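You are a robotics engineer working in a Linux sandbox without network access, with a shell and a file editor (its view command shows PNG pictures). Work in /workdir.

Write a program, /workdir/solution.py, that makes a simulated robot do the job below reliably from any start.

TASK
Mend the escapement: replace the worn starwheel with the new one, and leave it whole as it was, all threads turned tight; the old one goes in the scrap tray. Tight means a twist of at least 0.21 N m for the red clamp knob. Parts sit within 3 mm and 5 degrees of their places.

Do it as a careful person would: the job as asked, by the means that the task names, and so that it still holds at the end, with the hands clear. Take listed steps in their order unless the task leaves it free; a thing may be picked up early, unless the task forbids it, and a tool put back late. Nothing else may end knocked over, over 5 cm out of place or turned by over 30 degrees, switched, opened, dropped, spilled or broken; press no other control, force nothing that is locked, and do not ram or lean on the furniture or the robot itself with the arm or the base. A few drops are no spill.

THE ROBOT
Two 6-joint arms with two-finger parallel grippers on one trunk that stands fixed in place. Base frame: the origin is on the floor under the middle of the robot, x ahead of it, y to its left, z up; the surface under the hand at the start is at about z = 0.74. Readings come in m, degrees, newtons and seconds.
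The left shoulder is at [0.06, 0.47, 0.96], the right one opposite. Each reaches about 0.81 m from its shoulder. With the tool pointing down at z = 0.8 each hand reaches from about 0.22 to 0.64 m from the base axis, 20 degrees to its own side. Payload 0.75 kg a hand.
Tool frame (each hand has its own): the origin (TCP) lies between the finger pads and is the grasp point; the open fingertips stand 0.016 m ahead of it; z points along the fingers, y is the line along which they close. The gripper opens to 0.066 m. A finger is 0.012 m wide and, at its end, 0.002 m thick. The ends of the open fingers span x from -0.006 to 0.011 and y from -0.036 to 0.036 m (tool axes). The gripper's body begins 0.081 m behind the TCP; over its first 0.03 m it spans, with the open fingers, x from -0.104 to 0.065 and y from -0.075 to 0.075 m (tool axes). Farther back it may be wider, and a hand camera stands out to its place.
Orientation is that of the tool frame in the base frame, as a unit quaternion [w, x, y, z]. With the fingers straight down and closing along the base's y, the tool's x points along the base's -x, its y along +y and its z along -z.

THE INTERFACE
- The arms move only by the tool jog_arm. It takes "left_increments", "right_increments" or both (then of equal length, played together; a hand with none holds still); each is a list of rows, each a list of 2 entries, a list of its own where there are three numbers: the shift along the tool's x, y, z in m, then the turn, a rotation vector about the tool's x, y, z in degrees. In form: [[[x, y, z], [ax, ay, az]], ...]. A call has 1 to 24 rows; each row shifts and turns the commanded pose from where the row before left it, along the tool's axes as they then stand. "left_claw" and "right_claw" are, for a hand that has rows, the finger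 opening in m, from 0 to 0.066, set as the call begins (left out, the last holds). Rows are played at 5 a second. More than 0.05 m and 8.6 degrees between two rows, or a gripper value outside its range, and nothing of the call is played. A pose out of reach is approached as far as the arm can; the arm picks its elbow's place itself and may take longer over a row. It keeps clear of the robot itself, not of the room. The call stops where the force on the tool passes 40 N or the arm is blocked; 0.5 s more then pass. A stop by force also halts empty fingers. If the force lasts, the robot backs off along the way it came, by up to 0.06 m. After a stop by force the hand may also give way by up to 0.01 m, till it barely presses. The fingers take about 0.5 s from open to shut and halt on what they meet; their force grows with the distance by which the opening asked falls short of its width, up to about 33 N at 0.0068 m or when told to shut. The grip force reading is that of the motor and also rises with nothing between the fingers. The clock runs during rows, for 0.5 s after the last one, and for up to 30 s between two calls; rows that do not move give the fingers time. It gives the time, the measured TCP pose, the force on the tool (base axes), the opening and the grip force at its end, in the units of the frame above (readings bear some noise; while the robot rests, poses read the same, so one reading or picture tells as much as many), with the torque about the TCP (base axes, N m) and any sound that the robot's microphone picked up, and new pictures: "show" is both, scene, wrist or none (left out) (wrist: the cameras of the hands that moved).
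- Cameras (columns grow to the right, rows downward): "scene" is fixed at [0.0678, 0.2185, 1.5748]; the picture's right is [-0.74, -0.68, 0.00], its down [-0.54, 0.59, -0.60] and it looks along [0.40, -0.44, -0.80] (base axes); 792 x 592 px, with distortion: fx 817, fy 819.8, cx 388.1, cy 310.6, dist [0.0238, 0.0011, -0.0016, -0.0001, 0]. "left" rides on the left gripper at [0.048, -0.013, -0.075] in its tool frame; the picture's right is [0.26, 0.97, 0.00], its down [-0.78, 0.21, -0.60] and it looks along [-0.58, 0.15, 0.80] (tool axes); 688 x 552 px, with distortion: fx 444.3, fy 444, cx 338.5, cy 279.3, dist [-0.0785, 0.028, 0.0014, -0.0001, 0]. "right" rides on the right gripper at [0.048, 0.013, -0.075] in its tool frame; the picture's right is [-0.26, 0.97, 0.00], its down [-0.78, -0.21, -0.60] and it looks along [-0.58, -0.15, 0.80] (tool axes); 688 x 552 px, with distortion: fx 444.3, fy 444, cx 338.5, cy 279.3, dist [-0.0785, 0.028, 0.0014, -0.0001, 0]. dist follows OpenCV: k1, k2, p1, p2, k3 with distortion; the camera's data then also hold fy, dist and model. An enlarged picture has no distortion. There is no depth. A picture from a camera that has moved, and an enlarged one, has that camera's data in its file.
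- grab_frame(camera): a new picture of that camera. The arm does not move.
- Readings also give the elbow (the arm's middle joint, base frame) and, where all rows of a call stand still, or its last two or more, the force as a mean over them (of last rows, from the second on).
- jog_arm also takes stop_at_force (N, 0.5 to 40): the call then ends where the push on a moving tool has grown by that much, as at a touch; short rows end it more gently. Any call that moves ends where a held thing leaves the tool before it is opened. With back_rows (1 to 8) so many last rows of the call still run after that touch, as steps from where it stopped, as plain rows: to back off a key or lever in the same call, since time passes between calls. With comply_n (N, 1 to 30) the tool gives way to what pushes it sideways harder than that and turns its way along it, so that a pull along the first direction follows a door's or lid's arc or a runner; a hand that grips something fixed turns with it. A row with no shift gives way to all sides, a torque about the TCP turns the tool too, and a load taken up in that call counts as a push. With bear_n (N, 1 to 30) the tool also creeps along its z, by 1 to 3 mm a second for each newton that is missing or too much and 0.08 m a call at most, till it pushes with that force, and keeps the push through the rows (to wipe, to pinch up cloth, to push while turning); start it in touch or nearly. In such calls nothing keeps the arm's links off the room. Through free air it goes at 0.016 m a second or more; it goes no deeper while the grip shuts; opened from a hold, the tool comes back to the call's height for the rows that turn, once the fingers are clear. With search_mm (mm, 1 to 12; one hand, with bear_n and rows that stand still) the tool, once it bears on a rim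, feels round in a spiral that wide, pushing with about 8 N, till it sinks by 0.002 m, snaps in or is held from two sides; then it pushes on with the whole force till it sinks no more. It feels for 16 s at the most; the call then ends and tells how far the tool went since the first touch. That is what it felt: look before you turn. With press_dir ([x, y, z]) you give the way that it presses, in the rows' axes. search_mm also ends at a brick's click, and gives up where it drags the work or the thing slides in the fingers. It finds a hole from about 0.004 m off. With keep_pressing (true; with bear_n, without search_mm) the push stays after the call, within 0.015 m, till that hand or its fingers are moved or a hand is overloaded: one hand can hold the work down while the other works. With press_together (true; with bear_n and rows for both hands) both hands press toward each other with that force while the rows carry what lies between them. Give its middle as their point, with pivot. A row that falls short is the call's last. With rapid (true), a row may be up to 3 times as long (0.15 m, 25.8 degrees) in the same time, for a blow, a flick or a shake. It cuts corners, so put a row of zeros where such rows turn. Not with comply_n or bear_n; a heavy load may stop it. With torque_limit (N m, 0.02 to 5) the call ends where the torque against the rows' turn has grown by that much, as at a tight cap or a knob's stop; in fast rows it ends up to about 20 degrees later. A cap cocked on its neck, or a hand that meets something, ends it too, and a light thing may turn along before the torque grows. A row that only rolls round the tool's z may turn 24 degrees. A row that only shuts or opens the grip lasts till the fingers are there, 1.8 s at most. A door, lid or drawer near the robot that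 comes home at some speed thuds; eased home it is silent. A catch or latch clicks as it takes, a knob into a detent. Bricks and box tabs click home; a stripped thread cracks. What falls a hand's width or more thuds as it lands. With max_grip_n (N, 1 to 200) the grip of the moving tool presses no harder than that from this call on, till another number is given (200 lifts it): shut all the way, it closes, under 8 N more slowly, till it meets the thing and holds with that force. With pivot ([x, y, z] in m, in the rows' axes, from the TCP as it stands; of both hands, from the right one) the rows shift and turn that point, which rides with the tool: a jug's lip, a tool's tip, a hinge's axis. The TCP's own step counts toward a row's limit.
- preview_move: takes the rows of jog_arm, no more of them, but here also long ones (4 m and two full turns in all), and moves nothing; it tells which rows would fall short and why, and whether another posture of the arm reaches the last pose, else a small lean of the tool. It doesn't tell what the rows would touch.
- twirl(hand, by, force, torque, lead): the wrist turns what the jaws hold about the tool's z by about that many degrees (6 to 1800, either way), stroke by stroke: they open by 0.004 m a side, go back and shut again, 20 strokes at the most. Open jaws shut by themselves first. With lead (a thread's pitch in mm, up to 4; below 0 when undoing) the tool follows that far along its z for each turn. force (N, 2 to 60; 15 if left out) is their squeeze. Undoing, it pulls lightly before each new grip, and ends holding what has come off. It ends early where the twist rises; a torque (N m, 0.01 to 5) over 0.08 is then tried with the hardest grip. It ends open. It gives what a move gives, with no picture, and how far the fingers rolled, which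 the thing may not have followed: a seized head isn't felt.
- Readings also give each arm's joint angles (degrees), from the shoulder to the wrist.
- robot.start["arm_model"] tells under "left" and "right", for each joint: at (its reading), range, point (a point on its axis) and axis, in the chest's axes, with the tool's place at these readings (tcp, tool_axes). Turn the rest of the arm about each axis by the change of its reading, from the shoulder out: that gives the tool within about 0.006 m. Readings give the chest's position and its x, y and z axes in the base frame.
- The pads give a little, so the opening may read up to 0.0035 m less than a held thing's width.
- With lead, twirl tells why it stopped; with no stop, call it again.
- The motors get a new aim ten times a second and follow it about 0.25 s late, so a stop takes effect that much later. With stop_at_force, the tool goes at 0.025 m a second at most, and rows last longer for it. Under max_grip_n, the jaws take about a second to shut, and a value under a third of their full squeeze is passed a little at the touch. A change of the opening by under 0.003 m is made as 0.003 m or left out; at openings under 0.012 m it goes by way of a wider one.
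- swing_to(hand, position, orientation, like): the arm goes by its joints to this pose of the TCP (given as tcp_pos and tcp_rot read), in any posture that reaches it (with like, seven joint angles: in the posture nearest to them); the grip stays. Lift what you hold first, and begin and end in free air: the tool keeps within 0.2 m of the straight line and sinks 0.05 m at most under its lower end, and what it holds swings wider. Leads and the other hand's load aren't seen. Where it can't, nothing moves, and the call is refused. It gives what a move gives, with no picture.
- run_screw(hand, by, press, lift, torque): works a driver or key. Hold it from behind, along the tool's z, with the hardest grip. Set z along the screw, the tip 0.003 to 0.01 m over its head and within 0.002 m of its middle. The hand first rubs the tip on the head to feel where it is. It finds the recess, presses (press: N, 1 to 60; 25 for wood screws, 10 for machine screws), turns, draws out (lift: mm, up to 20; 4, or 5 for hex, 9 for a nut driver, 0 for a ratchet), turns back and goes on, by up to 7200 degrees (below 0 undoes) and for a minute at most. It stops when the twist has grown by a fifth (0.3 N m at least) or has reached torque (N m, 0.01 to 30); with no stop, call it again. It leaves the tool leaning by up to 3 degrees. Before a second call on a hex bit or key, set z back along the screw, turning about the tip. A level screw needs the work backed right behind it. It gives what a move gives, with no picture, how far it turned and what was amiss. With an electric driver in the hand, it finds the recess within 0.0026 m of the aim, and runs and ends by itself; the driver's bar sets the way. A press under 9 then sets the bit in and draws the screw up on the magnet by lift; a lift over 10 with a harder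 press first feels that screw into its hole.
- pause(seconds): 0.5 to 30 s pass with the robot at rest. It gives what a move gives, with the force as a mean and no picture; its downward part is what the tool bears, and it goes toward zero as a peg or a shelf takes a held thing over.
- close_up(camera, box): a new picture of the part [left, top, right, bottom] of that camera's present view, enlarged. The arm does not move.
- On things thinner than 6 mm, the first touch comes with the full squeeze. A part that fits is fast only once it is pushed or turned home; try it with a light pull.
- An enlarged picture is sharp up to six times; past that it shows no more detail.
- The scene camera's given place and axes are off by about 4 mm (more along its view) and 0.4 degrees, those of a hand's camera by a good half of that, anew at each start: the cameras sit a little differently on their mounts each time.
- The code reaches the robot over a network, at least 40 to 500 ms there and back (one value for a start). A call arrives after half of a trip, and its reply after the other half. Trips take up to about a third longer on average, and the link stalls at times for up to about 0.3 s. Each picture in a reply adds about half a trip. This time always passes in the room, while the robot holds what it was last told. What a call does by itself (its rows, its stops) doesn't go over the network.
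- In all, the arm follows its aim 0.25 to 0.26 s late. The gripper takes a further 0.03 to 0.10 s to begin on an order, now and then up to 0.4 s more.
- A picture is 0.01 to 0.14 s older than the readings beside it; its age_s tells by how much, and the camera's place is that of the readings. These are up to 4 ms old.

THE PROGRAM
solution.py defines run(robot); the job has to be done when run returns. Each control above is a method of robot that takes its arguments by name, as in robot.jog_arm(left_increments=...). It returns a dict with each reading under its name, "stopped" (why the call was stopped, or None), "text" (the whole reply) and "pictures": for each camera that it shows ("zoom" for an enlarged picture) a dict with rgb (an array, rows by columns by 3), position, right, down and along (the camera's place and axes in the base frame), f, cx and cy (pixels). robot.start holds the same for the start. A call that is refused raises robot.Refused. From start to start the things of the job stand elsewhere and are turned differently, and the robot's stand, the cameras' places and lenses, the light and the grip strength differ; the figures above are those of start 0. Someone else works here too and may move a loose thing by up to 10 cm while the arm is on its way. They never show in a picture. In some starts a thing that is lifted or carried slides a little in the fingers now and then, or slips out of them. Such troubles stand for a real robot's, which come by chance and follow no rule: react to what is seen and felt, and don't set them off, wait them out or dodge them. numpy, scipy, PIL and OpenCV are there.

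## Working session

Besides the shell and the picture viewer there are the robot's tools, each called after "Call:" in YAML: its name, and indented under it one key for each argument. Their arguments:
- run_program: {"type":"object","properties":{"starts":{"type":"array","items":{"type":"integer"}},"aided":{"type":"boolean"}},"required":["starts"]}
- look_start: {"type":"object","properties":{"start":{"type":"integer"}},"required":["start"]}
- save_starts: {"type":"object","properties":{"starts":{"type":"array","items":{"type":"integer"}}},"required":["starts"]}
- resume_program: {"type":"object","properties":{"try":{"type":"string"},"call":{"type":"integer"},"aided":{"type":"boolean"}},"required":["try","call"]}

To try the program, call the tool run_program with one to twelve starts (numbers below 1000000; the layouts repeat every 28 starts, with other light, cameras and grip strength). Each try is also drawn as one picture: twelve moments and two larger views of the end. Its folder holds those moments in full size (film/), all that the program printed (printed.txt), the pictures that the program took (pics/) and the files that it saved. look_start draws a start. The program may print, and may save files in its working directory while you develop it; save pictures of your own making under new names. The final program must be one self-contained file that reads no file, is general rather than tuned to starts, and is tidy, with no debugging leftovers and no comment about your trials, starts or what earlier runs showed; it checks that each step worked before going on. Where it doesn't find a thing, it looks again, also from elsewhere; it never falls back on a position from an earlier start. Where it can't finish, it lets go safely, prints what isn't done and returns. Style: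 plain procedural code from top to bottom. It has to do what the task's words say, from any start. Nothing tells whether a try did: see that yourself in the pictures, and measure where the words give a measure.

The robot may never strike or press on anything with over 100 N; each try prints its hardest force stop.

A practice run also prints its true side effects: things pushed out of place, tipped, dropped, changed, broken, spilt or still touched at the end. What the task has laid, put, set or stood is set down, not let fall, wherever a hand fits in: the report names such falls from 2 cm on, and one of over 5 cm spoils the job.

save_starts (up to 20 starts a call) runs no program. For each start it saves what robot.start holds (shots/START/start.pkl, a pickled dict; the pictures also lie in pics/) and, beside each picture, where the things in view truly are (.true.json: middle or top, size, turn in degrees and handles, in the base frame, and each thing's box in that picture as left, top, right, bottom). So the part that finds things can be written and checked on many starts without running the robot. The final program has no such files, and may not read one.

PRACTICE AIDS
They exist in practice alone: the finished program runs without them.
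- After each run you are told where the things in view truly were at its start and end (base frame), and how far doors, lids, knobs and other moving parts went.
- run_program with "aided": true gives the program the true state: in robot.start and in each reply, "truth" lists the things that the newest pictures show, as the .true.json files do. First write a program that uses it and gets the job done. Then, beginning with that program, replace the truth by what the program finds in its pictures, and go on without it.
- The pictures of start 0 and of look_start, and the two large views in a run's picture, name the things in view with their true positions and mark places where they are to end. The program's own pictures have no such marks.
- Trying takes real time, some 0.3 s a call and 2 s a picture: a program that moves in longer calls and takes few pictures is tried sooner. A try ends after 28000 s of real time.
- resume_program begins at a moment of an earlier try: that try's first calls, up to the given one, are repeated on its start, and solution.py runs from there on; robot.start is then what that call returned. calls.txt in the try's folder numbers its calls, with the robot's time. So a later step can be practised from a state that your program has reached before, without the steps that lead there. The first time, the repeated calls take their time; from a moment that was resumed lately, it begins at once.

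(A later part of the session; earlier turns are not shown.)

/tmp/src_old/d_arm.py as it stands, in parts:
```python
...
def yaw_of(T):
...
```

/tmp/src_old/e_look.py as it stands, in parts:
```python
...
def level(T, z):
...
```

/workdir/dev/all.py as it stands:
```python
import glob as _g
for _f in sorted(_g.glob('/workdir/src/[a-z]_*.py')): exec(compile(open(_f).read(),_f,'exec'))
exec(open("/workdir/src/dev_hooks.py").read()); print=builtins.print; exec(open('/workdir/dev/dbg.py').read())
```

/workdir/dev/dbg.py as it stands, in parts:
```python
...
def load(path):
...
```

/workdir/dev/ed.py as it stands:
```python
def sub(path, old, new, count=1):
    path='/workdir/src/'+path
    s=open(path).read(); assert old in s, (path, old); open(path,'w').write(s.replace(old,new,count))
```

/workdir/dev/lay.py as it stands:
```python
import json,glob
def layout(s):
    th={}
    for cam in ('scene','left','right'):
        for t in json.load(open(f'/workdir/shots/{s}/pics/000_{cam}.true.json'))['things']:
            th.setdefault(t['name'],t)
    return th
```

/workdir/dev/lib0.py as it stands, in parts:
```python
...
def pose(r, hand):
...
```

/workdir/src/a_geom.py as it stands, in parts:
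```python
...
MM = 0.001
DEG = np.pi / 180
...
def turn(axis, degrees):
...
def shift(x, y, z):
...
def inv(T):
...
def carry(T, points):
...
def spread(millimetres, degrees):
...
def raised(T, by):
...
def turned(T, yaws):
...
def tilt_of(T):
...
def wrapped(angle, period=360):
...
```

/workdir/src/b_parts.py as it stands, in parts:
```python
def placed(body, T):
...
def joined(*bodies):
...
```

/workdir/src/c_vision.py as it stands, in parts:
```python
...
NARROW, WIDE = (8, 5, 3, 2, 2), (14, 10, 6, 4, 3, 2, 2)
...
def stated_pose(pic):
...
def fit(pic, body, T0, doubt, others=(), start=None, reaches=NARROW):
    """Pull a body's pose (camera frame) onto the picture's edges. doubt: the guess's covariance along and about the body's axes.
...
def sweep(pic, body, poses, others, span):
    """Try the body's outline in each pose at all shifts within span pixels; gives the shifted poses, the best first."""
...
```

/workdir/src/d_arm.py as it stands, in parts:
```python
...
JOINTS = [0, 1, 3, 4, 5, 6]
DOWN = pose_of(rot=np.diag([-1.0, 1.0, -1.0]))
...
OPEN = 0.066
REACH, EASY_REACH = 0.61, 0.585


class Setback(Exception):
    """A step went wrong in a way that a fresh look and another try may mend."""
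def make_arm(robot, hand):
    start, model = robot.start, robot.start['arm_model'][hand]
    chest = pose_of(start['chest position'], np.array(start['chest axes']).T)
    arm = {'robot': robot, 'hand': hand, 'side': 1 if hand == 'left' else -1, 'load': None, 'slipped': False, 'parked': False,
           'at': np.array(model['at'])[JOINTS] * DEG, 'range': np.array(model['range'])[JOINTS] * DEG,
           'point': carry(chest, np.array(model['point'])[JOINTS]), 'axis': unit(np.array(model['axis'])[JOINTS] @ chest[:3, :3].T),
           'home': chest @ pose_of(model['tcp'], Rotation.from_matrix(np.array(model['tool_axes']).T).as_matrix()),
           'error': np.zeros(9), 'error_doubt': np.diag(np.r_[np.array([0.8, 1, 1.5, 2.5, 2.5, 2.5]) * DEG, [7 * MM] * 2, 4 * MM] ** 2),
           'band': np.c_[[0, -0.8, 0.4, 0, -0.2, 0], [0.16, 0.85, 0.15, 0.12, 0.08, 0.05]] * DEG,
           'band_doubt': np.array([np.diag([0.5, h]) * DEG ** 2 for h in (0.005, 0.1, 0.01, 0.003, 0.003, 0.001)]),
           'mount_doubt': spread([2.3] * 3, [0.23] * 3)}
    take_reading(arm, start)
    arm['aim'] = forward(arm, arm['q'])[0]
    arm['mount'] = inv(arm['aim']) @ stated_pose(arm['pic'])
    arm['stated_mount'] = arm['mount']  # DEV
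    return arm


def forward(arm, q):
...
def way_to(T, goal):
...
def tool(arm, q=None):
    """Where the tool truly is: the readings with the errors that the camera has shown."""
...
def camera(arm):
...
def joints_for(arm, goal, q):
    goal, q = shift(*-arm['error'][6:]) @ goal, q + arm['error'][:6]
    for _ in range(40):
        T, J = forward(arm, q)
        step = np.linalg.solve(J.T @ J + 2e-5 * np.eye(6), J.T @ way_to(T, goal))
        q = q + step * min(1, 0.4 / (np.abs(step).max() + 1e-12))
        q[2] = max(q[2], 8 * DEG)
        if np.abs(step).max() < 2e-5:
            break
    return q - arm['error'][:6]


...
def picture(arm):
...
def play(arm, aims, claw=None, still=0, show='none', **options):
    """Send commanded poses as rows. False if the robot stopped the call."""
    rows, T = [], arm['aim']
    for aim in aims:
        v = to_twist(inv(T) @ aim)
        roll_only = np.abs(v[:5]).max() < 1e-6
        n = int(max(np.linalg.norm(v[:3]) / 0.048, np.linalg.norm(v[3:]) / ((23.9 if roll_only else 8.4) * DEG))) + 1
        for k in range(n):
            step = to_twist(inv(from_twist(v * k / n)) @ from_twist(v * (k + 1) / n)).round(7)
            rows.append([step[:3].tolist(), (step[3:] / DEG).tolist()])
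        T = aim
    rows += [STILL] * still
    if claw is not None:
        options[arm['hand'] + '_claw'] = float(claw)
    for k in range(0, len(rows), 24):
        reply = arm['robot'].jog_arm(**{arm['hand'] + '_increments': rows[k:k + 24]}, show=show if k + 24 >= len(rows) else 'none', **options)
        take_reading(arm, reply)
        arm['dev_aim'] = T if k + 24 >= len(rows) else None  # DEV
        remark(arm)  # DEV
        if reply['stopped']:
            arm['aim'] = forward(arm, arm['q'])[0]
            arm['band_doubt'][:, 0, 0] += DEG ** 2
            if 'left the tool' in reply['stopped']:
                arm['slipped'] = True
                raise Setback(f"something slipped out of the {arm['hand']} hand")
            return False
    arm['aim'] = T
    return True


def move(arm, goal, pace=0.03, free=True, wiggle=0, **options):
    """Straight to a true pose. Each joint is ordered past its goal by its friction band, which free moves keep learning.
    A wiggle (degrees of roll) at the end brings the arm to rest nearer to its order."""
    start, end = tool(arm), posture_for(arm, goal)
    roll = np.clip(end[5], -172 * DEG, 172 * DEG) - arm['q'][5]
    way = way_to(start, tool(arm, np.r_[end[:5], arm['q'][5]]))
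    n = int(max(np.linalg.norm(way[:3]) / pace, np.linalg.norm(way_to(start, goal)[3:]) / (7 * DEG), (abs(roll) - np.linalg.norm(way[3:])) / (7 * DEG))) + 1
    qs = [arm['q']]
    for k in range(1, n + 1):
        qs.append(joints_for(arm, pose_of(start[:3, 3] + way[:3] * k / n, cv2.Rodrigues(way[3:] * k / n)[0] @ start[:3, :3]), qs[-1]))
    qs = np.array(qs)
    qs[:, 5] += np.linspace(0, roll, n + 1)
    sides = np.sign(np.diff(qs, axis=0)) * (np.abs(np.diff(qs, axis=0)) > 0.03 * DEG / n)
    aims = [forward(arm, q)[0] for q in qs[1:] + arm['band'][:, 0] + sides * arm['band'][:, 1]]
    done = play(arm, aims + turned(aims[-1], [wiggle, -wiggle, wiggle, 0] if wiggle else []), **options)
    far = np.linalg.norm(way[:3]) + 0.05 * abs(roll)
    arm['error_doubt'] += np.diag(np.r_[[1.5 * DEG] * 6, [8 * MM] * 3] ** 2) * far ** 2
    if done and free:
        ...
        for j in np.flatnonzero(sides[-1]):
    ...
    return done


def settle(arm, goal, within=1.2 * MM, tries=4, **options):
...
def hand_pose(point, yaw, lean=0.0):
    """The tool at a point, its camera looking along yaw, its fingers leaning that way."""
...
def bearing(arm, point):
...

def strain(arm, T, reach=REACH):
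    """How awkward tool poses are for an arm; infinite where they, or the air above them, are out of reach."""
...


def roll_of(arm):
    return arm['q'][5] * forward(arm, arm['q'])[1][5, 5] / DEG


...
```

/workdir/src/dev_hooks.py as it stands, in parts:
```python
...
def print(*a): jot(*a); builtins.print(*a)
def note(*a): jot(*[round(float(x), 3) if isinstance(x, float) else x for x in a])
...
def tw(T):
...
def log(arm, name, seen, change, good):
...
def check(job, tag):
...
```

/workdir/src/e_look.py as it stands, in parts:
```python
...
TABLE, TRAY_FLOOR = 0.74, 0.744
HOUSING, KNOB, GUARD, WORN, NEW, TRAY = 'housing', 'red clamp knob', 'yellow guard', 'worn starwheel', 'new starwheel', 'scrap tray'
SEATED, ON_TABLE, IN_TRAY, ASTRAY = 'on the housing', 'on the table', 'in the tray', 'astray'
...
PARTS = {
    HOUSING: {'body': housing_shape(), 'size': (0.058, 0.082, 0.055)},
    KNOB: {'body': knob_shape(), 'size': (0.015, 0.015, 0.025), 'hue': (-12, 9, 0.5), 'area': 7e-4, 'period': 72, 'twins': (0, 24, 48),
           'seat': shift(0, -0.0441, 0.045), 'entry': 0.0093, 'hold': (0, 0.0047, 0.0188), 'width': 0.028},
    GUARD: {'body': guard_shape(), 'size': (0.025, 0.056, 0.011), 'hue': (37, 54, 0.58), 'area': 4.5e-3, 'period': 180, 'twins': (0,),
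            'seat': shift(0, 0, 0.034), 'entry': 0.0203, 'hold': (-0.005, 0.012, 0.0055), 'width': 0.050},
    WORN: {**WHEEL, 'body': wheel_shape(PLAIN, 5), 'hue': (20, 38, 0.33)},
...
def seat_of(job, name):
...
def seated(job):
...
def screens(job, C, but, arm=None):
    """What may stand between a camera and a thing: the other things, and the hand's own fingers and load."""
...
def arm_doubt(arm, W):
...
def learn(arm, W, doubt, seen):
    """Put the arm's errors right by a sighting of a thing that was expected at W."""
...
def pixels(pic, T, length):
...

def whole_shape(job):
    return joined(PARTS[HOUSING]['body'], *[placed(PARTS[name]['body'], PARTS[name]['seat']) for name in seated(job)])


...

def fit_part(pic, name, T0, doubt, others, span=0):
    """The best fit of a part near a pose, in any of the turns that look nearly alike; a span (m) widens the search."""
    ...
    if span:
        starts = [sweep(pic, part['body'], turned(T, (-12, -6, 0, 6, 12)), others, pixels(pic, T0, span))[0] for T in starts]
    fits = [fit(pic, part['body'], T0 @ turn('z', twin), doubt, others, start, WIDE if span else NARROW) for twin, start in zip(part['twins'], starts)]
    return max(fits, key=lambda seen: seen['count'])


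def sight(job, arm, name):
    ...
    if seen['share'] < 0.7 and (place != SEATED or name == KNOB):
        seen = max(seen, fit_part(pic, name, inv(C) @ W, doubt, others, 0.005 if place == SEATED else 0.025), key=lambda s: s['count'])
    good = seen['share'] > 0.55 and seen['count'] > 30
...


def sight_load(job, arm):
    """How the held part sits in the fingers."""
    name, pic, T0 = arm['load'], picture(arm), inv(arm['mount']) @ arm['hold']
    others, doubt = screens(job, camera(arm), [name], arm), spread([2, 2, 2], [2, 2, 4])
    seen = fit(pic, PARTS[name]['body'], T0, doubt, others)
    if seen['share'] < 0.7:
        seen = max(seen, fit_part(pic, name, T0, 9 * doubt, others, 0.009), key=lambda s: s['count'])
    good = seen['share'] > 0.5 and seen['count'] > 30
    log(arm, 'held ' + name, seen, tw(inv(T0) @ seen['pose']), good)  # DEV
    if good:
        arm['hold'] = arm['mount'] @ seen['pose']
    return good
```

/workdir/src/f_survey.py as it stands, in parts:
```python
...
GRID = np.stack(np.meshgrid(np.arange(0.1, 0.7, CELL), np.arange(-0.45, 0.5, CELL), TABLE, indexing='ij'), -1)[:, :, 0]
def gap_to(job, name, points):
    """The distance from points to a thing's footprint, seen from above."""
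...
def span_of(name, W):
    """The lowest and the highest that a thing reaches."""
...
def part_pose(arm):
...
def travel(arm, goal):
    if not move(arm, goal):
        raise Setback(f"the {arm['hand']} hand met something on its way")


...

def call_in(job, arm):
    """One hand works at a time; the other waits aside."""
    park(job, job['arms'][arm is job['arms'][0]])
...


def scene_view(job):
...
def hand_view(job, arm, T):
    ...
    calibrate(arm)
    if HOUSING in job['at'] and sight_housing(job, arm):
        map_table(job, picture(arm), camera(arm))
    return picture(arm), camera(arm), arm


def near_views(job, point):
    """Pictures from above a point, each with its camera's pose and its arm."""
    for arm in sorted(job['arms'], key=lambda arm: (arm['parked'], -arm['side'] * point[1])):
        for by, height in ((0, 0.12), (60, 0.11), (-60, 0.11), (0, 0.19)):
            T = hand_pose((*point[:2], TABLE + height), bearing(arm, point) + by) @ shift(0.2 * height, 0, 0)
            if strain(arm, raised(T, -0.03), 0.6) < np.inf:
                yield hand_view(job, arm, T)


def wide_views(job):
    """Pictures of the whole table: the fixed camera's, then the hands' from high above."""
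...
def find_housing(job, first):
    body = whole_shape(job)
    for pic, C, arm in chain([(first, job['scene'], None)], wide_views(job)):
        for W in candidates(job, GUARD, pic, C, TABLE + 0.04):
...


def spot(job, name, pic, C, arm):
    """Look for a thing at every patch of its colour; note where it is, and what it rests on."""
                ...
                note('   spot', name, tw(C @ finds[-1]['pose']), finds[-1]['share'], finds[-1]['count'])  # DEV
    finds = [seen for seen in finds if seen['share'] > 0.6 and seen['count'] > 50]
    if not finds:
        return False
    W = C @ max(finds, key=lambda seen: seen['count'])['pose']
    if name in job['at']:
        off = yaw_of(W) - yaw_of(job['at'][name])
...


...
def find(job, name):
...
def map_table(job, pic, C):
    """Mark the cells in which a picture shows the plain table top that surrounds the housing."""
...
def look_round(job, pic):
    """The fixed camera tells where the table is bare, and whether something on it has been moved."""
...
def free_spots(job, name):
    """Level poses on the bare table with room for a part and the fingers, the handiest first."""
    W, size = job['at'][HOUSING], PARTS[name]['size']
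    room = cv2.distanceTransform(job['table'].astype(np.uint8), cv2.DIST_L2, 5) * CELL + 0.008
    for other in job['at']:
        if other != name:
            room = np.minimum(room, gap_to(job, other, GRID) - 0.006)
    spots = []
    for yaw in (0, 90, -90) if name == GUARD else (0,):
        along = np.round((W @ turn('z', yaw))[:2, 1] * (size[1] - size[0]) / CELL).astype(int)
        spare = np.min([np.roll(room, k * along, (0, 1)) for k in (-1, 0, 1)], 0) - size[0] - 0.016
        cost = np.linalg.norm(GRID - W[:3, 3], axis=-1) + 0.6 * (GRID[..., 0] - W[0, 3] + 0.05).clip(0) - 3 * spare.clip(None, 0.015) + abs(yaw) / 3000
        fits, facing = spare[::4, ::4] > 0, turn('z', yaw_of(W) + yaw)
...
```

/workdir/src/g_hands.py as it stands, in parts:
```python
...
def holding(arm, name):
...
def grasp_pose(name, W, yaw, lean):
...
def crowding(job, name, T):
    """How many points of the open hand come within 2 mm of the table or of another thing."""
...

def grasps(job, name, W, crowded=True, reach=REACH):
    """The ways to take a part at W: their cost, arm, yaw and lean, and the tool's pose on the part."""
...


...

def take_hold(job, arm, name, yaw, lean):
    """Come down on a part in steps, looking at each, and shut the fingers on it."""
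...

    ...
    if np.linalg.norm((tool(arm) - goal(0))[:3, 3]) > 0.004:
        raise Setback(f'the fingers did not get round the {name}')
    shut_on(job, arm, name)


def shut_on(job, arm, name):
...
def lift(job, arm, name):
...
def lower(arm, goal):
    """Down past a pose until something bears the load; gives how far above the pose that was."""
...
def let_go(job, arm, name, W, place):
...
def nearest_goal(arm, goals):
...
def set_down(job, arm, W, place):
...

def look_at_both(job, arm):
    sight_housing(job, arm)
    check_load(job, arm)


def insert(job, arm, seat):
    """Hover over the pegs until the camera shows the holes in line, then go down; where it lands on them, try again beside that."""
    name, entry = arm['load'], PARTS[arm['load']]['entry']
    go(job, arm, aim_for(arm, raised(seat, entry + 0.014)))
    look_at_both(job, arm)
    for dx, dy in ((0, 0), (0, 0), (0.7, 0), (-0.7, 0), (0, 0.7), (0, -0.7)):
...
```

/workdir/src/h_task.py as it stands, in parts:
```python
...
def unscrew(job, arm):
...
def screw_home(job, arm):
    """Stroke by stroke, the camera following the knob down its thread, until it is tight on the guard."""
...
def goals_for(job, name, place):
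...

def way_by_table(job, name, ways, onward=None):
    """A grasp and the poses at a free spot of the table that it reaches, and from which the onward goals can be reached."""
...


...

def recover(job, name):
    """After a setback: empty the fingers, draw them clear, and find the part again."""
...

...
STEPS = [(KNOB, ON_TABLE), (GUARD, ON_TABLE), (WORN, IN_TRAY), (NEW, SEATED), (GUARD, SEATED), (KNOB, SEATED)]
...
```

```bash
cd /workdir && python - <<'E'
import pickle,numpy as np,glob
exec(open('/workdir/dev/all.py').read())
for r in ['014_start21','014_start5','014_start16']:
    d=pickle.load(open('/workdir/runs/'+r+'/log.pkl','rb')); arms={a['hand']:a for a in d['state']['arms']}
    n=0
    for i,c in enumerate(d['calls']):
        if c['q'][2]<24*DEG and c['aim'] is not None and n<9:
            a=dict(arms[c['hand']]); a['error']=np.zeros(9); qa=joints_for(a,c['aim'],c['q']); n+=1
            print(r,c['time'],c['hand'],c['q']/DEG,'aim',qa/DEG,'miss',(forward(a,c['q'])[0]-c['aim'])[:3,3]/MM, 'far',np.round(np.linalg.norm(carry(c['aim'],[0,0,-.2])-a['point'][1]),4), c['aim'][2,3].round(3))
E
```

```text
014_start21 14.4 right [ 49.2   64.08  14.6   -0.3  101.61  -0.5 ] aim [49.37 61.62 20.48 -0.33 98.72 -0.35] miss [2.82 0.84 5.03] far 0.6039 0.892
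014_start21 213.8 right [51.04 67.15 15.44  0.01 90.73 -2.7 ] aim [51.28 66.5  16.1   0.16 90.39 -2.56] miss [ 2.11 -2.3  -3.58] far 0.6053 0.865
014_start21 214.6 right [51.38 65.48 22.61  0.09 84.33 -2.5 ] aim [51.5  62.44 25.83  0.25 82.55 -2.4 ] miss [  0.6   -2.25 -15.53] far 0.6009 0.858
014_start21 216.0 right [51.38 65.37 23.    0.19 84.22 -2.6 ] aim [51.5  62.44 25.83  0.25 82.55 -2.4 ] miss [ -0.1   -2.55 -16.43] far 0.6009 0.858
014_start21 415.8 right [48.58 66.58 23.48  1.19 92.28  2.4 ] aim [48.63 64.31 28.    1.37 90.04  2.41] miss [2.91 1.57 0.05] far 0.5994 0.825
014_start21 416.6 right [48.59 66.66 23.37  1.2  92.39  2.4 ] aim [48.63 64.31 28.    1.37 90.04  2.41] miss [ 2.71  1.47 -0.25] far 0.5994 0.825
014_start5 16.8 right [ 49.81  66.82  17.1   -0.5  104.68  -0.2 ] aim [ 49.97  68.72  14.41  -0.38 105.8    0.26] miss [ 1.34 -1.56  5.68] far 0.6056 0.852
014_start5 17.8 right [49.43 63.35 22.39  0.21 95.05 -0.  ] aim [49.41 62.79 21.14  0.17 95.38  0.36] miss [ -2.55  -2.44 -12.35] far 0.6036 0.876
014_start5 19.2 right [49.41 63.45 22.02  0.2  95.19  0.3 ] aim [49.41 62.79 21.14  0.17 95.38  0.36] miss [ -2.05  -2.24 -11.45] far 0.6036 0.876
014_start16 16.8 left [ 50.07  63.94  15.72  -0.08 101.59  -0.3 ] aim [ 50.4   64.99  13.98  -0.53 102.01   0.11] miss [0.36 2.44 1.96] far 0.6056 0.89
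014_start16 215.5 right [54.59 68.84 13.81 -0.2  81.98  0.1 ] aim [54.3  69.73 13.68 -0.12 81.46 -0.02] miss [-2.7   1.35  8.83] far 0.6056 0.85
014_start16 216.9 right [54.51 69.33 13.54 -0.2  81.65  0.1 ] aim [54.3  69.73 13.67 -0.12 81.46 -0.02] miss [-1.5   1.65  5.23] far 0.6056 0.85
014_start16 219.0 right [54.5  69.95 12.42 -0.2  82.28  0.1 ] aim [54.3  69.74 13.66 -0.12 81.47 -0.02] miss [-1.5   1.35  4.43] far 0.6056 0.85
014_start16 220.5 right [54.39 67.28 11.84 -0.   85.49  0.1 ] aim [54.37 64.96 13.61 -0.24 84.85  0.03] miss [ -1.27   0.02 -15.99] far 0.6056 0.901
014_start16 221.4 right [54.38 62.07 20.39 -0.1  81.8   0.  ] aim [ 34.1  -24.81 127.35  -0.18  76.   -15.77] miss [188.07 397.58 -97.47] far 0.3206 0.992
014_start16 238.8 right [50.15 63.32 16.58 -0.81 84.25  1.8 ] aim [42.32 22.02 69.68 -0.66 78.26 -9.34] miss [  42.28  156.6  -108.26] far 0.5287 1.01
014_start16 240.2 right [50.16 63.38 16.24 -0.71 84.49  1.8 ] aim [42.32 22.02 69.68 -0.66 78.26 -9.34] miss [  41.98  156.8  -107.16] far 0.5287 1.01
014_start16 244.2 right [54.55 68.78 14.42 -1.71 77.94 -0.1 ] aim [48.24 23.22 78.25 -0.88 65.96 -9.65] miss [ 47.54 158.35 -97.99] far 0.5051 0.957
```

```bash
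cd /workdir && cp -r src /tmp/src_014 && python - <<'E'
exec(open('dev/ed.py').read())
# ---- arms
sub('d_arm.py',"REACH, EASY_REACH = 0.61, 0.585\n","REACH, STAND = 0.61, 0.164\n")
sub('d_arm.py',"'load': None, 'slipped': False, 'parked': False,\n           'at': np.array(model['at'])[JOINTS] * DEG, 'range': np.array(model['range'])[JOINTS] * DEG,",
"'load': None, 'slipped': False, 'parked': False, 'placed': False,\n           'at': np.array(model['at'])[JOINTS] * DEG,")
sub('d_arm.py','''    goal, q = shift(*-arm['error'][6:]) @ goal, q + arm['error'][:6]
    for _ in range(40):
        T, J = forward(arm, q)
        step = np.linalg.solve(J.T @ J + 2e-5 * np.eye(6), J.T @ way_to(T, goal))
        q = q + step * min(1, 0.4 / (np.abs(step).max() + 1e-12))
        q[2] = max(q[2], 8 * DEG)
        if np.abs(step).max() < 2e-5:
            break
    return q - arm['error'][:6]
''','''    """The readings at which the tool truly has a pose. The arm is never quite stretched: the tool leans instead."""
    goal, weight = shift(*-arm['error'][6:]) @ goal, np.array([1, 1, 1, 0.1, 0.1, 0.1])
    low, high = np.array([-999, -999, 19, -999, -999, -999]) * DEG, np.array([999, 68.5, 999, 999, 999, 999]) * DEG
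    for _ in range(60):
        T, J = forward(arm, q + arm['error'][:6])
        J, miss = J * weight[:, None], way_to(T, goal) * weight
        for _ in range(2):
            step = np.linalg.solve(J.T @ J + 2e-6 * np.eye(6), J.T @ miss)
            J = J * ~((q <= low) & (step < 0) | (q >= high) & (step > 0))
        q = (q + step * min(1, 0.3 / (np.abs(step).max() + 1e-12))).clip(low, high)
        if np.abs(step).max() < 2e-5:
            break
    return q
''')
sub('d_arm.py','''        if reply['stopped']:
''','''        if reply['stopped'] or 'out of reach' in reply['text']:
''')
sub('d_arm.py',"if 'left the tool' in reply['stopped']:","if 'left the tool' in str(reply['stopped']):")
sub('d_arm.py','''    roll = np.clip(end[5]''','''    if np.linalg.norm((tool(arm, end) - goal)[:3, 3]) > 0.008:
        raise Setback(f"the {arm['hand']} hand does not reach its goal")
    roll = np.clip(end[5]''')
s=open('src/d_arm.py').read()
a=s.index('def strain('); b=s.index('def roll_of')
s=s[:a]+'''def strain(arm, T):
    """How awkward tool poses are for an arm: stretched, twisted, leaning or close to the robot's stand. Infinite if out of reach."""
    tcp = T[..., :3, 3] - arm['error'][6:]
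    wrist = tcp - 0.2 * T[..., :3, 2] - arm['point'][1]
    far = np.maximum(np.linalg.norm(wrist, axis=-1), np.linalg.norm(wrist + (0, 0, 0.035), axis=-1))
    room = tcp[..., 0] - np.abs(T[..., 0, :2]) @ (0.046, 0.081) - 0.08 * T[..., 0, 2] - STAND
    twist, tilt = np.abs(wrapped(yaw_of(T @ DOWN) - bearing(arm, tcp))), tilt_of(T @ DOWN)
    cost = twist / 30 + tilt / 8 + ((far - 0.57).clip(0) / 0.01) ** 2 + ((0.025 - room).clip(0) / 0.008) ** 2
    return np.where((far > REACH) | (room < -0.005) | (twist > 150) | (tilt > 52), np.inf, cost)


'''+s[b:]
open('src/d_arm.py','w').write(s)

# ---- sighting
s=open('src/e_look.py').read()
a=s.index('def whole_shape('); b=s.index('def fit_part')
s=s[:a]+'''def whole_shape(job, names):
    return joined(PARTS[HOUSING]['body'], *[placed(PARTS[name]['body'], inv(job['at'][HOUSING]) @ job['at'][name]) for name in names])


def best(fits):
    return max(fits, key=lambda seen: seen['count'])


def sight_housing(job, arm):
    """The housing is fixed to the table, so each sight of it tells where the hand truly is.
    Its many parallel edges can be mistaken for one another, so a poor fit is tried against others beside it."""
    W, pic, C = job['at'][HOUSING], picture(arm), camera(arm)
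    arm['error_doubt'] += np.diag(np.r_[[0.1 * DEG] * 6, [0.3 * MM] * 3] ** 2)
    fast = [name for name in seated(job) if name != KNOB]
    body, others, T0 = whole_shape(job, fast), screens(job, C, [HOUSING, *fast], arm), inv(C) @ W
    doubt = arm_doubt(arm, W) + spread([0.02] * 3, [0.02] * 3)
    seen = fit(pic, body, T0, doubt, others)
    if seen['share'] < 0.85 or seen['count'] < 170:
        wide = 4 * doubt + spread([3] * 3, [0] * 3)
        swept = sweep(pic, body, turned(T0, (-4, 0, 4)), others, pixels(pic, T0, 0.005 + 3 * np.sqrt(np.trace(doubt[:2, :2]))))[0]
        rival = best([fit(pic, body, T0, wide, others, swept, WIDE)] +
                     [fit(pic, body, T0, wide, others, T0 @ shift(0, y * MM, 0)) for y in (-9, -4.5, 4.5, 9)])
        if rival['count'] > max(1.25 * seen['count'] + 10, 80) and rival['share'] > 0.6:
            note('   JUMP', seen['share'], seen['count'])  # DEV
            arm['error_doubt'] = 4 * arm['error_doubt'] + np.diag([0] * 6 + [(3 * MM) ** 2] * 3)
            seen, doubt = rival, wide
    good = seen['share'] > 0.6 and seen['count'] > 35
    log(arm, HOUSING, seen, tw(inv(T0) @ seen['pose']), good)  # DEV
    if good:
        learn(arm, W, doubt, seen)
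    return good


'''+s[b:]
a=s.index('def sight_load(')
s=s[:a]+'''def sight_load(job, arm):
    """How the held part sits in the fingers; it may have slid toward their tips."""
    name, pic, to_camera = arm['load'], picture(arm), inv(arm['mount'])
    body, others, doubt = PARTS[name]['body'], screens(job, camera(arm), [name], arm), spread([2, 2, 2], [2, 2, 4])
    seen = fit(pic, body, to_camera @ arm['hold'], doubt, others)
    if seen['share'] < 0.7:
        seen = best([seen] + [fit(pic, body, to_camera @ shift(0, 0, z * MM) @ arm['hold'], 4 * doubt, others, reaches=WIDE) for z in range(-6, 16, 3)])
    if seen['share'] < 0.5:
        seen = best([seen, fit_part(pic, name, to_camera @ arm['hold'], 9 * doubt, others, 0.009)])
    good = seen['share'] > 0.45 and seen['count'] > 45
    log(arm, 'held ' + name, seen, tw(inv(to_camera @ arm['hold']) @ seen['pose']), good)  # DEV
    if good:
        arm['hold'] = arm['mount'] @ seen['pose']
    return good
'''
open('src/e_look.py','w').write(s)
sub('e_look.py','''    fits = [fit(pic, part['body'], T0 @ turn('z', twin), doubt, others, start, WIDE if span else NARROW) for twin, start in zip(part['twins'], starts)]
    return max(fits, key=lambda seen: seen['count'])
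''','''    return best(fit(pic, part['body'], T0 @ turn('z', twin), doubt, others, start, WIDE if span else NARROW) for twin, start in zip(part['twins'], starts))
''')
sub('e_look.py',"seen = max(seen, fit_part(pic, name, inv(C) @ W, doubt, others, 0.005 if place == SEATED else 0.025), key=lambda s: s['count'])",
"seen = best([seen, fit_part(pic, name, inv(C) @ W, doubt, others, 0.005 if place == SEATED else 0.025)])")
sub('e_look.py',"'hold': (-0.005, 0.012, 0.0055)","'hold': (0.002, 0.0112, 0.0055)")
E
grep -n "held" runs/01[34]*/notes.txt runs/013*/printed.txt 2>/dev/null | grep ' see ' | awk '{n=$(NF); s=$(NF-1); if($NF=="BAD"){n=$(NF-1); s=$(NF-2)}; if (n<70) print $0}' | cut -c1-170 | head -20
```

```text
runs/014_start10/notes.txt:208:   see 329.6 held new starwheel [-0.01  0.13 -0.2   0.57  0.23 -0.  ] 0.87 63 
runs/014_start14/notes.txt:178:   see 329.2 held new starwheel [-0.29  0.25  2.74  3.09  0.44 45.26] 0.32 38 BAD
runs/014_start14/notes.txt:182:   see 336.4 held new starwheel [ 0.13  0.28 -0.52 -1.05 -1.11  1.48] 0.32 40 BAD
runs/014_start14/notes.txt:186:   see 341.2 held new starwheel [ 0.15  0.28 -0.55 -0.97 -1.1   1.5 ] 0.33 40 BAD
runs/014_start14/notes.txt:190:   see 345.9 held new starwheel [ 0.1   0.3  -0.43 -1.11 -1.03  1.33] 0.34 43 BAD
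runs/014_start14/notes.txt:194:   see 350.6 held new starwheel [ 0.09  0.34 -0.29 -1.16 -1.1   1.38] 0.3 36 BAD
runs/014_start14/notes.txt:198:   see 355.3 held new starwheel [ 0.16  0.28 -0.37 -1.28 -1.15  1.49] 0.33 39 BAD
runs/014_start14/notes.txt:202:   see 360.0 held new starwheel [ 0.15  0.31 -0.36 -1.26 -1.1   1.34] 0.33 41 BAD
runs/014_start14/notes.txt:206:   see 364.7 held new starwheel [ 0.12  0.26 -0.58 -1.02 -1.11  1.33] 0.34 41 BAD
runs/014_start14/notes.txt:210:   see 369.5 held new starwheel [ 0.11  0.28 -0.37 -1.27 -1.02  1.43] 0.32 39 BAD
runs/014_start14/notes.txt:214:   see 374.1 held new starwheel [ 0.09  0.34 -0.42 -0.96 -1.08  1.2 ] 0.34 41 BAD
runs/014_start17/notes.txt:229:   see 345.7 held new starwheel [ 0.36  0.1   0.06  0.5  -1.1   0.71] 0.78 58 
runs/014_start18/notes.txt:215:   see 303.6 held new starwheel [ 0.13 -0.05  0.19  0.1  -0.21  0.03] 0.83 63 
runs/014_start19/notes.txt:259:   see 350.9 held new starwheel [-0.14 -0.26 -0.07 -0.47  0.17  0.5 ] 0.91 60 
runs/014_start20/notes.txt:329:   see 438.3 held new starwheel [ 0.15  0.02 -0.07  0.17 -0.2  -0.18] 0.86 58 
runs/014_start21/notes.txt:206:   see 309.1 held new starwheel [-0.08  0.12  0.01  0.22  0.2  -0.  ] 0.88 60 
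runs/014_start22/notes.txt:258:   see 418.7 held new starwheel [ 0.09 -0.17 -0.09 -0.06  0.1  -0.24] 0.89 59 
runs/014_start23/notes.txt:220:   see 358.2 held new starwheel [ 0.07 -0.36 -0.27  0.03 -0.51  0.49] 0.8 54 
runs/014_start5/notes.txt:200:   see 293.4 held new starwheel [ 0.09  0.09 -0.11  0.43 -0.03 -0.26] 0.88 63 
runs/014_start6/notes.txt:289:   see 499.3 held new starwheel [ 0.07  0.03 -0.18  0.49 -0.66  0.12] 0.91 59 
```

```bash
cd /workdir && python - <<'E'
exec(open('dev/ed.py').read())
sub('e_look.py',"good = seen['share'] > 0.45 and seen['count'] > 45","good = seen['share'] > 0.45 and seen['count'] > 35")
# ---- survey
sub('f_survey.py','''    if not move(arm, goal):
''','''    if not move(arm, goal) or np.linalg.norm((tool(arm) - goal)[:3, 3]) > 0.04:
''')
sub('f_survey.py','''    if HOUSING in job['at'] and sight_housing(job, arm):
        map_table(job, picture(arm), camera(arm))
    return picture(arm), camera(arm), arm

''','''    if HOUSING in job['at'] and sight_housing(job, arm):
        map_table(job, picture(arm), camera(arm))
    return picture(arm), camera(arm), arm


def take_bearings(job, arm):
    """Before a hand goes near anything, full views of the housing tell it where it truly is."""
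    if not arm['placed']:
        point = job['at'][HOUSING][:3, 3]
        back = max(0.05, np.linalg.norm((point - arm['point'][1])[:2]) - 0.55)
        for height in (0.16, 0.11):
            hand_view(job, arm, hand_pose((*point[:2], TABLE + height), bearing(arm, point)) @ shift(back, 0, 0))
        arm['placed'] = True

''')
sub('f_survey.py','''            if strain(arm, raised(T, -0.03), 0.6) < np.inf:
                yield''','''            if strain(arm, raised(T, -0.03)) < 12:
                take_bearings(job, arm)
                yield''')
sub('f_survey.py',"    body = whole_shape(job)\n","    body = joined(PARTS[HOUSING]['body'], *[placed(PARTS[name]['body'], PARTS[name]['seat']) for name in seated(job)])\n")
sub('f_survey.py','''    finds = [seen for seen in finds if seen['share'] > 0.6 and seen['count'] > 50]
    if not finds:
        return False
    W = C @ max(finds, key=lambda seen: seen['count'])['pose']
''','''    finds = [seen for seen in finds if seen['share'] > 0.6 and seen['count'] > 50 and (not loose or supported(job, name, C @ seen['pose']))]
    if not finds:
        return False
    W = C @ best(finds)['pose']
''')
sub('f_survey.py','''def spot(job''','''def supported(job, name, W):
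    """Whether a part could truly lie at W, within reach: its picture on the leaflet could not."""
    under = [span_of(other, T)[1] for other, T in job['at'].items() if other != name and gap_to(job, other, W[:3, 3]) < PARTS[name]['size'][1]]
    reach = min(np.linalg.norm((W[:3, 3] - arm['point'][1])[:2]) for arm in job['arms'])
    return -0.006 < span_of(name, W)[0] - TABLE < max([TABLE, *under]) - TABLE + 0.006 and reach < REACH + 0.04


def spot(job''')
sub('f_survey.py','''    """Level poses on the bare table with room for a part and the fingers, the handiest first."""''',
'''    """Level poses on the bare table with room for a part and the fingers, the handiest first. The way there had better not lead over small parts."""''')
sub('f_survey.py','''    for other in job['at']:
        if other != name:
            room = np.minimum(room, gap_to(job, other, GRID) - 0.006)
    spots = []
''','''    handy = np.linalg.norm(GRID - W[:3, 3], axis=-1) + 0.6 * (GRID[..., 0] - W[0, 3] + 0.05).clip(0)
    for other in [other for other in job['at'] if other != name]:
        room = np.minimum(room, gap_to(job, other, GRID) - 0.006)
        if other != HOUSING and job['place'][other] != SEATED:
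            passing = np.min([gap_to(job, other, GRID + s * (W[:3, 3] - GRID)) for s in np.linspace(0, 0.8, 8)], 0)
            handy += 2 * (size[1] - passing).clip(0)
    spots = []
''')
sub('f_survey.py',"cost = np.linalg.norm(GRID - W[:3, 3], axis=-1) + 0.6 * (GRID[..., 0] - W[0, 3] + 0.05).clip(0) - 3 * spare","cost = handy - 3 * spare")

# ---- handling
s=open('src/g_hands.py').read()
a=s.index('def grasps('); b=s.index('def take_hold')
s=s[:a]+'''def grasps(job, name, W, crowded=True):
    """The ways to take a part at W: their cost, arm, yaw and lean, and the tool's pose on the part. Only a wheel is readily taken aslant."""
    ways, wheel = [], name in (WORN, NEW)
    for arm in job['arms']:
        ahead = bearing(arm, W[:3, 3]) // 15 * 15
        for yaw in yaw_of(W) + np.array([90, -90]) if name == GUARD else ahead + np.arange(-75, 91, 15):
            failures = sum(hand == arm['hand'] and abs(wrapped(yaw - tried)) < 20 for hand, tried in job['tried'])
            for lean in (0, 5, 10, 15, -12) if wheel else (0, 12, -12):
                T = grasp_pose(name, W, yaw, lean)
                cost = strain(arm, T) + 2 * failures + (0 if wheel else abs(lean))
                if cost < np.inf:
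                    ways.append({'cost': cost + (2 * crowding(job, name, T) if crowded else 0), 'arm': arm, 'yaw': yaw, 'lean': lean, 'on': inv(W) @ T})
    return ways


def easiest(ways, goals=None):
    """The cost of the easiest grasp, with that of the easiest goal for it, and that grasp."""
    costs = [way['cost'] + (strain(way['arm'], np.array(goals) @ way['on']).min() if goals else 0) for way in ways]
    return min(zip(costs, ways), key=lambda item: item[0], default=(np.inf, None))


'''+s[b:]
open('src/g_hands.py','w').write(s)
sub('g_hands.py','''    call_in(job, arm)
    first, place''','''    take_bearings(job, arm)
    call_in(job, arm)
    job['tried'].append((arm['hand'], yaw))
    first, place''')
sub('g_hands.py','''        raise Setback(f'the fingers did not get round the {name}')
    shut_on(job, arm, name)
''','''        raise Setback(f'the fingers did not get round the {name}')
    shut_on(job, arm, name)
    job['tried'].clear()
''')
sub('g_hands.py','''    sight_housing(job, arm)
    check_load(job, arm)


def check_load(job, arm):
    if not holding(arm, arm['load']) or not sight_load(job, arm):
        raise Setback(f"the {arm['load']} is not in the fingers as it should be")
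''','''    look_at_both(job, arm)


def look_at_both(job, arm):
    """Where the hand is and how its load sits; False if the load is felt but not seen."""
    sight_housing(job, arm)
    if not holding(arm, arm['load']):
        raise Setback(f"the {arm['load']} is no longer in the fingers")
    return sight_load(job, arm)
''')
sub('g_hands.py','''    sight_housing(job, arm)
    check_load(job, arm)
    settle(arm, raised(W @ inv(arm['hold']), 0.010), 3 * MM)
    if lower(arm, W @ inv(arm['hold'])) > 0.009:
        raise''','''    seen = look_at_both(job, arm)
    settle(arm, raised(W @ inv(arm['hold']), 0.010), 3 * MM)
    if lower(arm, W @ inv(arm['hold'])) > 0.009 and seen:
        job['table'] &= np.linalg.norm(GRID - W[:3, 3], axis=-1) > 0.03
        raise''')
sub('g_hands.py','''def look_at_both(job, arm):
    sight_housing(job, arm)
    check_load(job, arm)
''','''def look_closely(job, arm):
    if not look_at_both(job, arm):
        raise Setback(f"the {arm['load']} is not seen well enough in the fingers")
''')
s=open('src/g_hands.py').read()
a=s.index('def insert(')
s=s[:a]+s[a:].replace('look_at_both','look_closely')
open('src/g_hands.py','w').write(s)

# ---- task
s=open('src/h_task.py').read()
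a=s.index('def way_by_table('); b=s.index('def recover')
s=s[:a]+'''def onward(job, name, W, goals, crowded=True):
    """The easiest way from W straight to a goal. The knob goes on its stud only in a plumb hand."""
    return easiest([way for way in grasps(job, name, W, crowded) if name != KNOB or way['lean'] == 0], goals)


def way_by_table(job, name, ways, goals=None):
    """A grasp and the poses at a free spot of the table that it reaches with ease, and from which the goals can be reached."""
    least = easiest(ways)[0], easiest(grasps(job, name, goals[0], False))[0] if goals else 0
    empty = not any(arm['load'] for arm in job['arms'])
    for _ in chain([None], wide_views(job) if empty else []):
        spots = free_spots(job, name)
        for slack in (4, 8, 30):
            for W in spots:
                poses = turned(W, [0] if name == GUARD else range(0, 360, 15))
                cost, way = easiest(ways, poses)
                if cost < least[0] + slack and (not goals or onward(job, name, W, goals, False)[0] < least[1] + slack):
                    return way, poses
    raise RuntimeError(f'there is no room within reach for the {name}')


def set_aside(job, arm):
    name = arm['load']
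    move(arm, raised(tool(arm), 0.02), pace=0.006, free=False)
    _, poses = way_by_table(job, name, [{'cost': 0, 'arm': arm, 'on': inv(arm['hold'])}])
    set_down(job, arm, nearest_goal(arm, poses), ON_TABLE)


def plan(job, name, place):
    """A grasp, its goals and their place: the part's own, or a spot of the table if no hand reaches both ends with ease."""
    W = job['at'][name]
    ways, goals = grasps(job, name, W), None if place == ON_TABLE else goals_for(job, name, place)
    if not ways:
        raise RuntimeError(f'the {name} is out of reach')
    if goals:
        cost, way = onward(job, name, W, goals)
        if cost < easiest(ways)[0] + easiest(grasps(job, name, goals[0], False))[0] + 8 + 20 * (name in job['relayed']):
            return way, goals, place
    return *way_by_table(job, name, ways, goals), ON_TABLE


def transfer(job, name, place):
    look_round(job, scene_view(job)[0])
    for lost in [other for other in job['place'] if other not in job['at']]:
        find(job, lost)
    way, goals, reached = plan(job, name, place)
    arm = way['arm']
    note('PLAN', name, reached, arm['hand'], way['yaw'], way['lean'], tw(goals[0]))  # DEV
    take_hold(job, arm, name, way['yaw'], way['lean'])
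    if name == KNOB and job['place'][KNOB] == SEATED:
        if place == SEATED:
            return screw_home(job, arm)
        job['tight'] = False
        unscrew(job, arm)
    lift(job, arm, name)
    check(job, name + ' held')  # DEV
    W = nearest_goal(arm, goals)
    if reached != SEATED:
        return set_down(job, arm, W, reached)
    insert(job, arm, W)
    check(job, name + ' in')  # DEV
    W = level(part_pose(arm), part_pose(arm)[2, 3] if name == KNOB else W[2, 3])
    if name != KNOB:
        return let_go(job, arm, name, W, SEATED)
    job['at'][KNOB], job['place'][KNOB], arm['load'] = W, SEATED, None
    screw_home(job, arm)


'''+s[b:]
open('src/h_task.py','w').write(s)
E
cat > dev/plans.py <<'E'
import sys,time
exec(open('/workdir/dev/all.py').read()); exec(open('/workdir/dev/lay.py').read())
note=lambda *a:None
class R: pass
for s in map(int,sys.argv[1:]):
    r=R(); r.start=pickle.load(open(f'/workdir/shots/{s}/start.pkl','rb')); th=layout(s)
    job={'robot':r,'arms':[make_arm(r,h) for h in ('left','right')],'at':{},'tried':[],'relayed':[],'place':{KNOB:SEATED,GUARD:SEATED,WORN:SEATED,NEW:ON_TABLE,TRAY:ON_TABLE},'scene':stated_pose(r.start['pictures']['scene'])}
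    job['at'][HOUSING]=shift(*th['yellow guard']['centre'][:2],TABLE)
    for n in (KNOB,GUARD,WORN): job['at'][n]=seat_of(job,n)
    job['at'][NEW]=shift(*th[NEW]['centre'][:2],TABLE); t=th.get(TRAY,{'centre':[.52,-.24],'yaw':-98}); job['at'][TRAY]=shift(*t['centre'][:2],TABLE)@turn('z',t['yaw'])
    job['table']=(GRID[...,0]>.21)&(GRID[...,0]<.56)&(np.abs(GRID[...,1])<.33)
    out=[]; t0=time.time()
    for name,place in STEPS:
        for k in range(4):
            way,goals,reached=plan(job,name,place); arm=way['arm']; arm['hold']=inv(way['on']); arm['load']=name; W=nearest_goal(arm,goals); arm['load']=None
            fars=[np.linalg.norm(carry(T@way['on'],[0,0,-.2])-arm['point'][1]) for T in (job['at'][name],W)]
            out.append(f"{name.split()[0][:3]}>{reached.split()[-1][:3]} {arm['hand'][0].upper()}{way['yaw']:.0f}/{way['lean']} {fars[0]*1000:.0f},{fars[1]*1000:.0f}"+(f" @{W[0,3]*100:.0f},{W[1,3]*100:.0f}" if reached==ON_TABLE else ''))
            job['at'][name],job['place'][name]=W,reached
            if reached==place: break
    print(s,' | '.join(out),f'{time.time()-t0:.0f}s')
E
(python dev/plans.py $(seq 0 13) > /tmp/p1 & python dev/plans.py $(seq 14 27) > /tmp/p2; wait); cat /tmp/p1 /tmp/p2
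```

```text
0 red>tab R45/0 551,516 @33,-3 | yel>tab R90/0 584,422 @32,-14 | wor>tra R45/5 567,456 | new>hou L-45/15 490,578 | yel>hou R90/0 422,584 | red>hou R60/0 516,551 7s
1 red>tab R60/0 557,537 @28,2 | yel>tab L-90/0 561,390 @34,20 | wor>tra R60/5 577,476 | new>hou L0/0 332,561 | yel>hou L-90/0 390,561 | red>hou R60/0 537,557 8s
2 red>tab R45/0 516,474 @33,-8 | yel>tab R90/0 547,383 @32,-19 | wor>tra R45/0 548,463 | new>tab L-45/0 562,535 @31,0 | new>hou R45/0 535,548 | yel>hou R90/0 383,547 | red>hou R60/0 474,516 9s
3 red>tab R45/0 518,492 @28,-3 | yel>tab R90/0 552,388 @26,-14 | wor>tra R60/0 554,411 | new>hou R0/0 564,553 | yel>hou R90/0 388,552 | red>hou R60/0 492,518 6s
4 red>tab R45/0 481,448 @28,-8 | yel>tab R90/0 514,544 @27,3 | wor>tra R45/0 515,381 | new>tab L-45/0 517,503 @36,7 | new>hou R60/15 567,466 | yel>hou R90/0 544,514 | red>hou R60/0 448,481 9s
5 red>tab R45/0 588,560 @33,2 | yel>tab L-90/0 591,426 @30,12 | wor>tab L-45/5 575,571 @31,-6 | wor>tra R60/0 483,531 | new>hou L-45/5 424,575 | yel>hou L-90/0 426,591 | red>hou R60/0 560,588 8s
6 red>tab R45/0 588,551 @33,1 | yel>tab L-90/0 591,428 @39,20 | wor>tab L-45/5 575,584 @32,-7 | wor>tra R60/0 480,538 | new>hou L-45/5 434,575 | yel>hou L-90/0 428,591 | red>hou R60/0 551,588 13s
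7 red>tab R60/0 557,537 @28,2 | yel>tab L-90/0 560,412 @37,20 | wor>tra R60/5 577,436 | new>hou L-60/0 388,562 | yel>hou L-90/0 412,560 | red>hou R60/0 537,557 9s
8 red>tab L-45/0 585,474 @38,12 | yel>tab L-90/0 557,556 @37,1 | wor>tab L-45/0 558,451 @28,8 | wor>tra R75/10 559,575 | new>hou L-30/0 441,558 | yel>hou L-90/0 556,557 | red>hou L-45/0 474,585 19s
9 red>tab L-45/0 516,413 @28,12 | yel>tab L-90/0 483,507 @27,1 | wor>tab L-45/5 467,568 @36,-3 | wor>tra R60/10 500,569 | new>hou L-45/0 405,485 | yel>hou L-90/0 507,483 | red>hou L-60/0 413,516 11s
10 red>tab R60/0 557,537 @28,2 | yel>tab L-90/0 560,401 @27,13 | wor>tra R60/5 577,443 | new>hou L-45/0 433,562 | yel>hou L-90/0 401,560 | red>hou R60/0 537,557 9s
11 red>tab R45/0 551,516 @33,-3 | yel>tab R90/0 584,422 @32,-14 | wor>tra R45/5 567,434 | new>hou L-45/15 475,578 | yel>hou R90/0 422,584 | red>hou R60/0 516,551 8s
12 red>tab R60/0 557,537 @28,2 | yel>tab L-90/0 561,401 @27,13 | wor>tra R60/5 577,516 | new>hou R60/5 429,577 | yel>hou L-90/0 401,561 | red>hou R60/0 537,557 10s
13 red>tab L-45/0 585,474 @38,12 | yel>tab L-90/0 557,556 @37,1 | wor>tab L-45/0 558,451 @28,8 | wor>tra R75/15 542,569 | new>hou L-30/0 379,558 | yel>hou L-90/0 556,557 | red>hou L-45/0 474,585 14s
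14 red>tab R60/0 557,537 @28,2 | yel>tab L-90/0 560,447 @39,17 | wor>tra R60/5 577,547 | new>hou L-60/0 450,562 | yel>hou L-0/0 447,560 | red>hou R60/0 537,557 10s
15 red>tab L-45/0 516,413 @28,12 | yel>tab L-90/0 483,507 @27,1 | wor>tab L-45/10 449,578 @28,-10 | wor>tra R60/0 434,523 | new>hou L-45/0 380,485 | yel>hou L-90/0 507,483 | red>hou L-60/0 413,516 35s
16 red>tab L-45/0 587,483 @33,7 | yel>tab L-90/0 554,574 @32,-4 | wor>tab L-45/0 556,428 @27,10 | wor>tra R90/10 576,505 | new>hou L-45/0 504,556 | yel>hou L-90/0 574,554 | red>hou L-60/0 483,587 22s
17 red>tab L-60/0 527,439 @24,7 | yel>tab L-90/0 491,319 @29,25 | wor>tra R60/10 576,509 | new>hou L-60/0 574,492 | yel>hou L-90/0 319,491 | red>hou L0/0 439,527 8s
18 red>tab R45/0 516,474 @33,-8 | yel>tab R90/0 547,384 @32,-19 | wor>tra R45/0 548,506 | new>hou R45/0 506,548 | yel>hou R90/0 384,547 | red>hou R60/0 474,516 6s
19 red>tab R45/0 551,516 @33,-3 | yel>tab R90/0 584,422 @32,-14 | wor>tra R45/5 567,462 | new>hou L-45/15 431,578 | yel>hou R90/0 422,584 | red>hou R60/0 516,551 7s
20 red>tab R45/0 551,516 @33,-3 | yel>tab R90/0 584,422 @32,-14 | wor>tra R45/5 567,415 | new>hou L-45/15 487,578 | yel>hou R90/0 422,584 | red>hou R60/0 516,551 7s
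21 red>tab R45/0 588,559 @33,2 | yel>tab L-90/0 591,428 @39,20 | wor>tab L-45/5 575,571 @31,-6 | wor>tra R60/0 483,446 | new>hou L-30/5 392,576 | yel>hou L-90/0 428,591 | red>hou R60/0 559,588 12s
22 red>tab R45/0 551,516 @33,-3 | yel>tab R90/0 584,422 @32,-14 | wor>tra R45/5 567,499 | new>hou L-60/15 357,578 | yel>hou R90/0 422,584 | red>hou R60/0 516,551 8s
23 red>tab L-45/0 550,474 @33,8 | yel>tab L-90/0 519,388 @39,27 | wor>tab L-45/0 521,545 @33,0 | wor>tra R60/0 545,558 | new>hou L-45/0 393,521 | yel>hou L-0/0 388,519 | red>hou L-60/0 474,550 11s
24 red>tab R60/0 487,475 @24,-3 | yel>tab L-90/0 576,396 @29,15 | wor>tra R60/0 525,354 | new>hou L-45/0 516,577 | yel>hou L-90/0 396,576 | red>hou R0/0 475,487 7s
25 red>tab R60/0 529,522 @24,2 | yel>tab R90/0 567,388 @29,-16 | wor>tra R60/0 568,474 | new>hou L0/0 408,533 | yel>hou R90/0 388,567 | red>hou R0/0 522,529 7s
26 red>tab R60/0 487,475 @24,-3 | yel>tab L-90/0 576,388 @26,14 | wor>tra R60/0 525,402 | new>hou L-60/0 442,577 | yel>hou L-90/0 388,576 | red>hou R0/0 475,487 5s
27 red>tab R45/0 551,516 @33,-3 | yel>tab R90/0 584,422 @32,-14 | wor>tra R45/5 567,497 | new>hou L-45/15 588,578 | yel>hou R90/0 422,584 | red>hou R60/0 516,551 5s
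```

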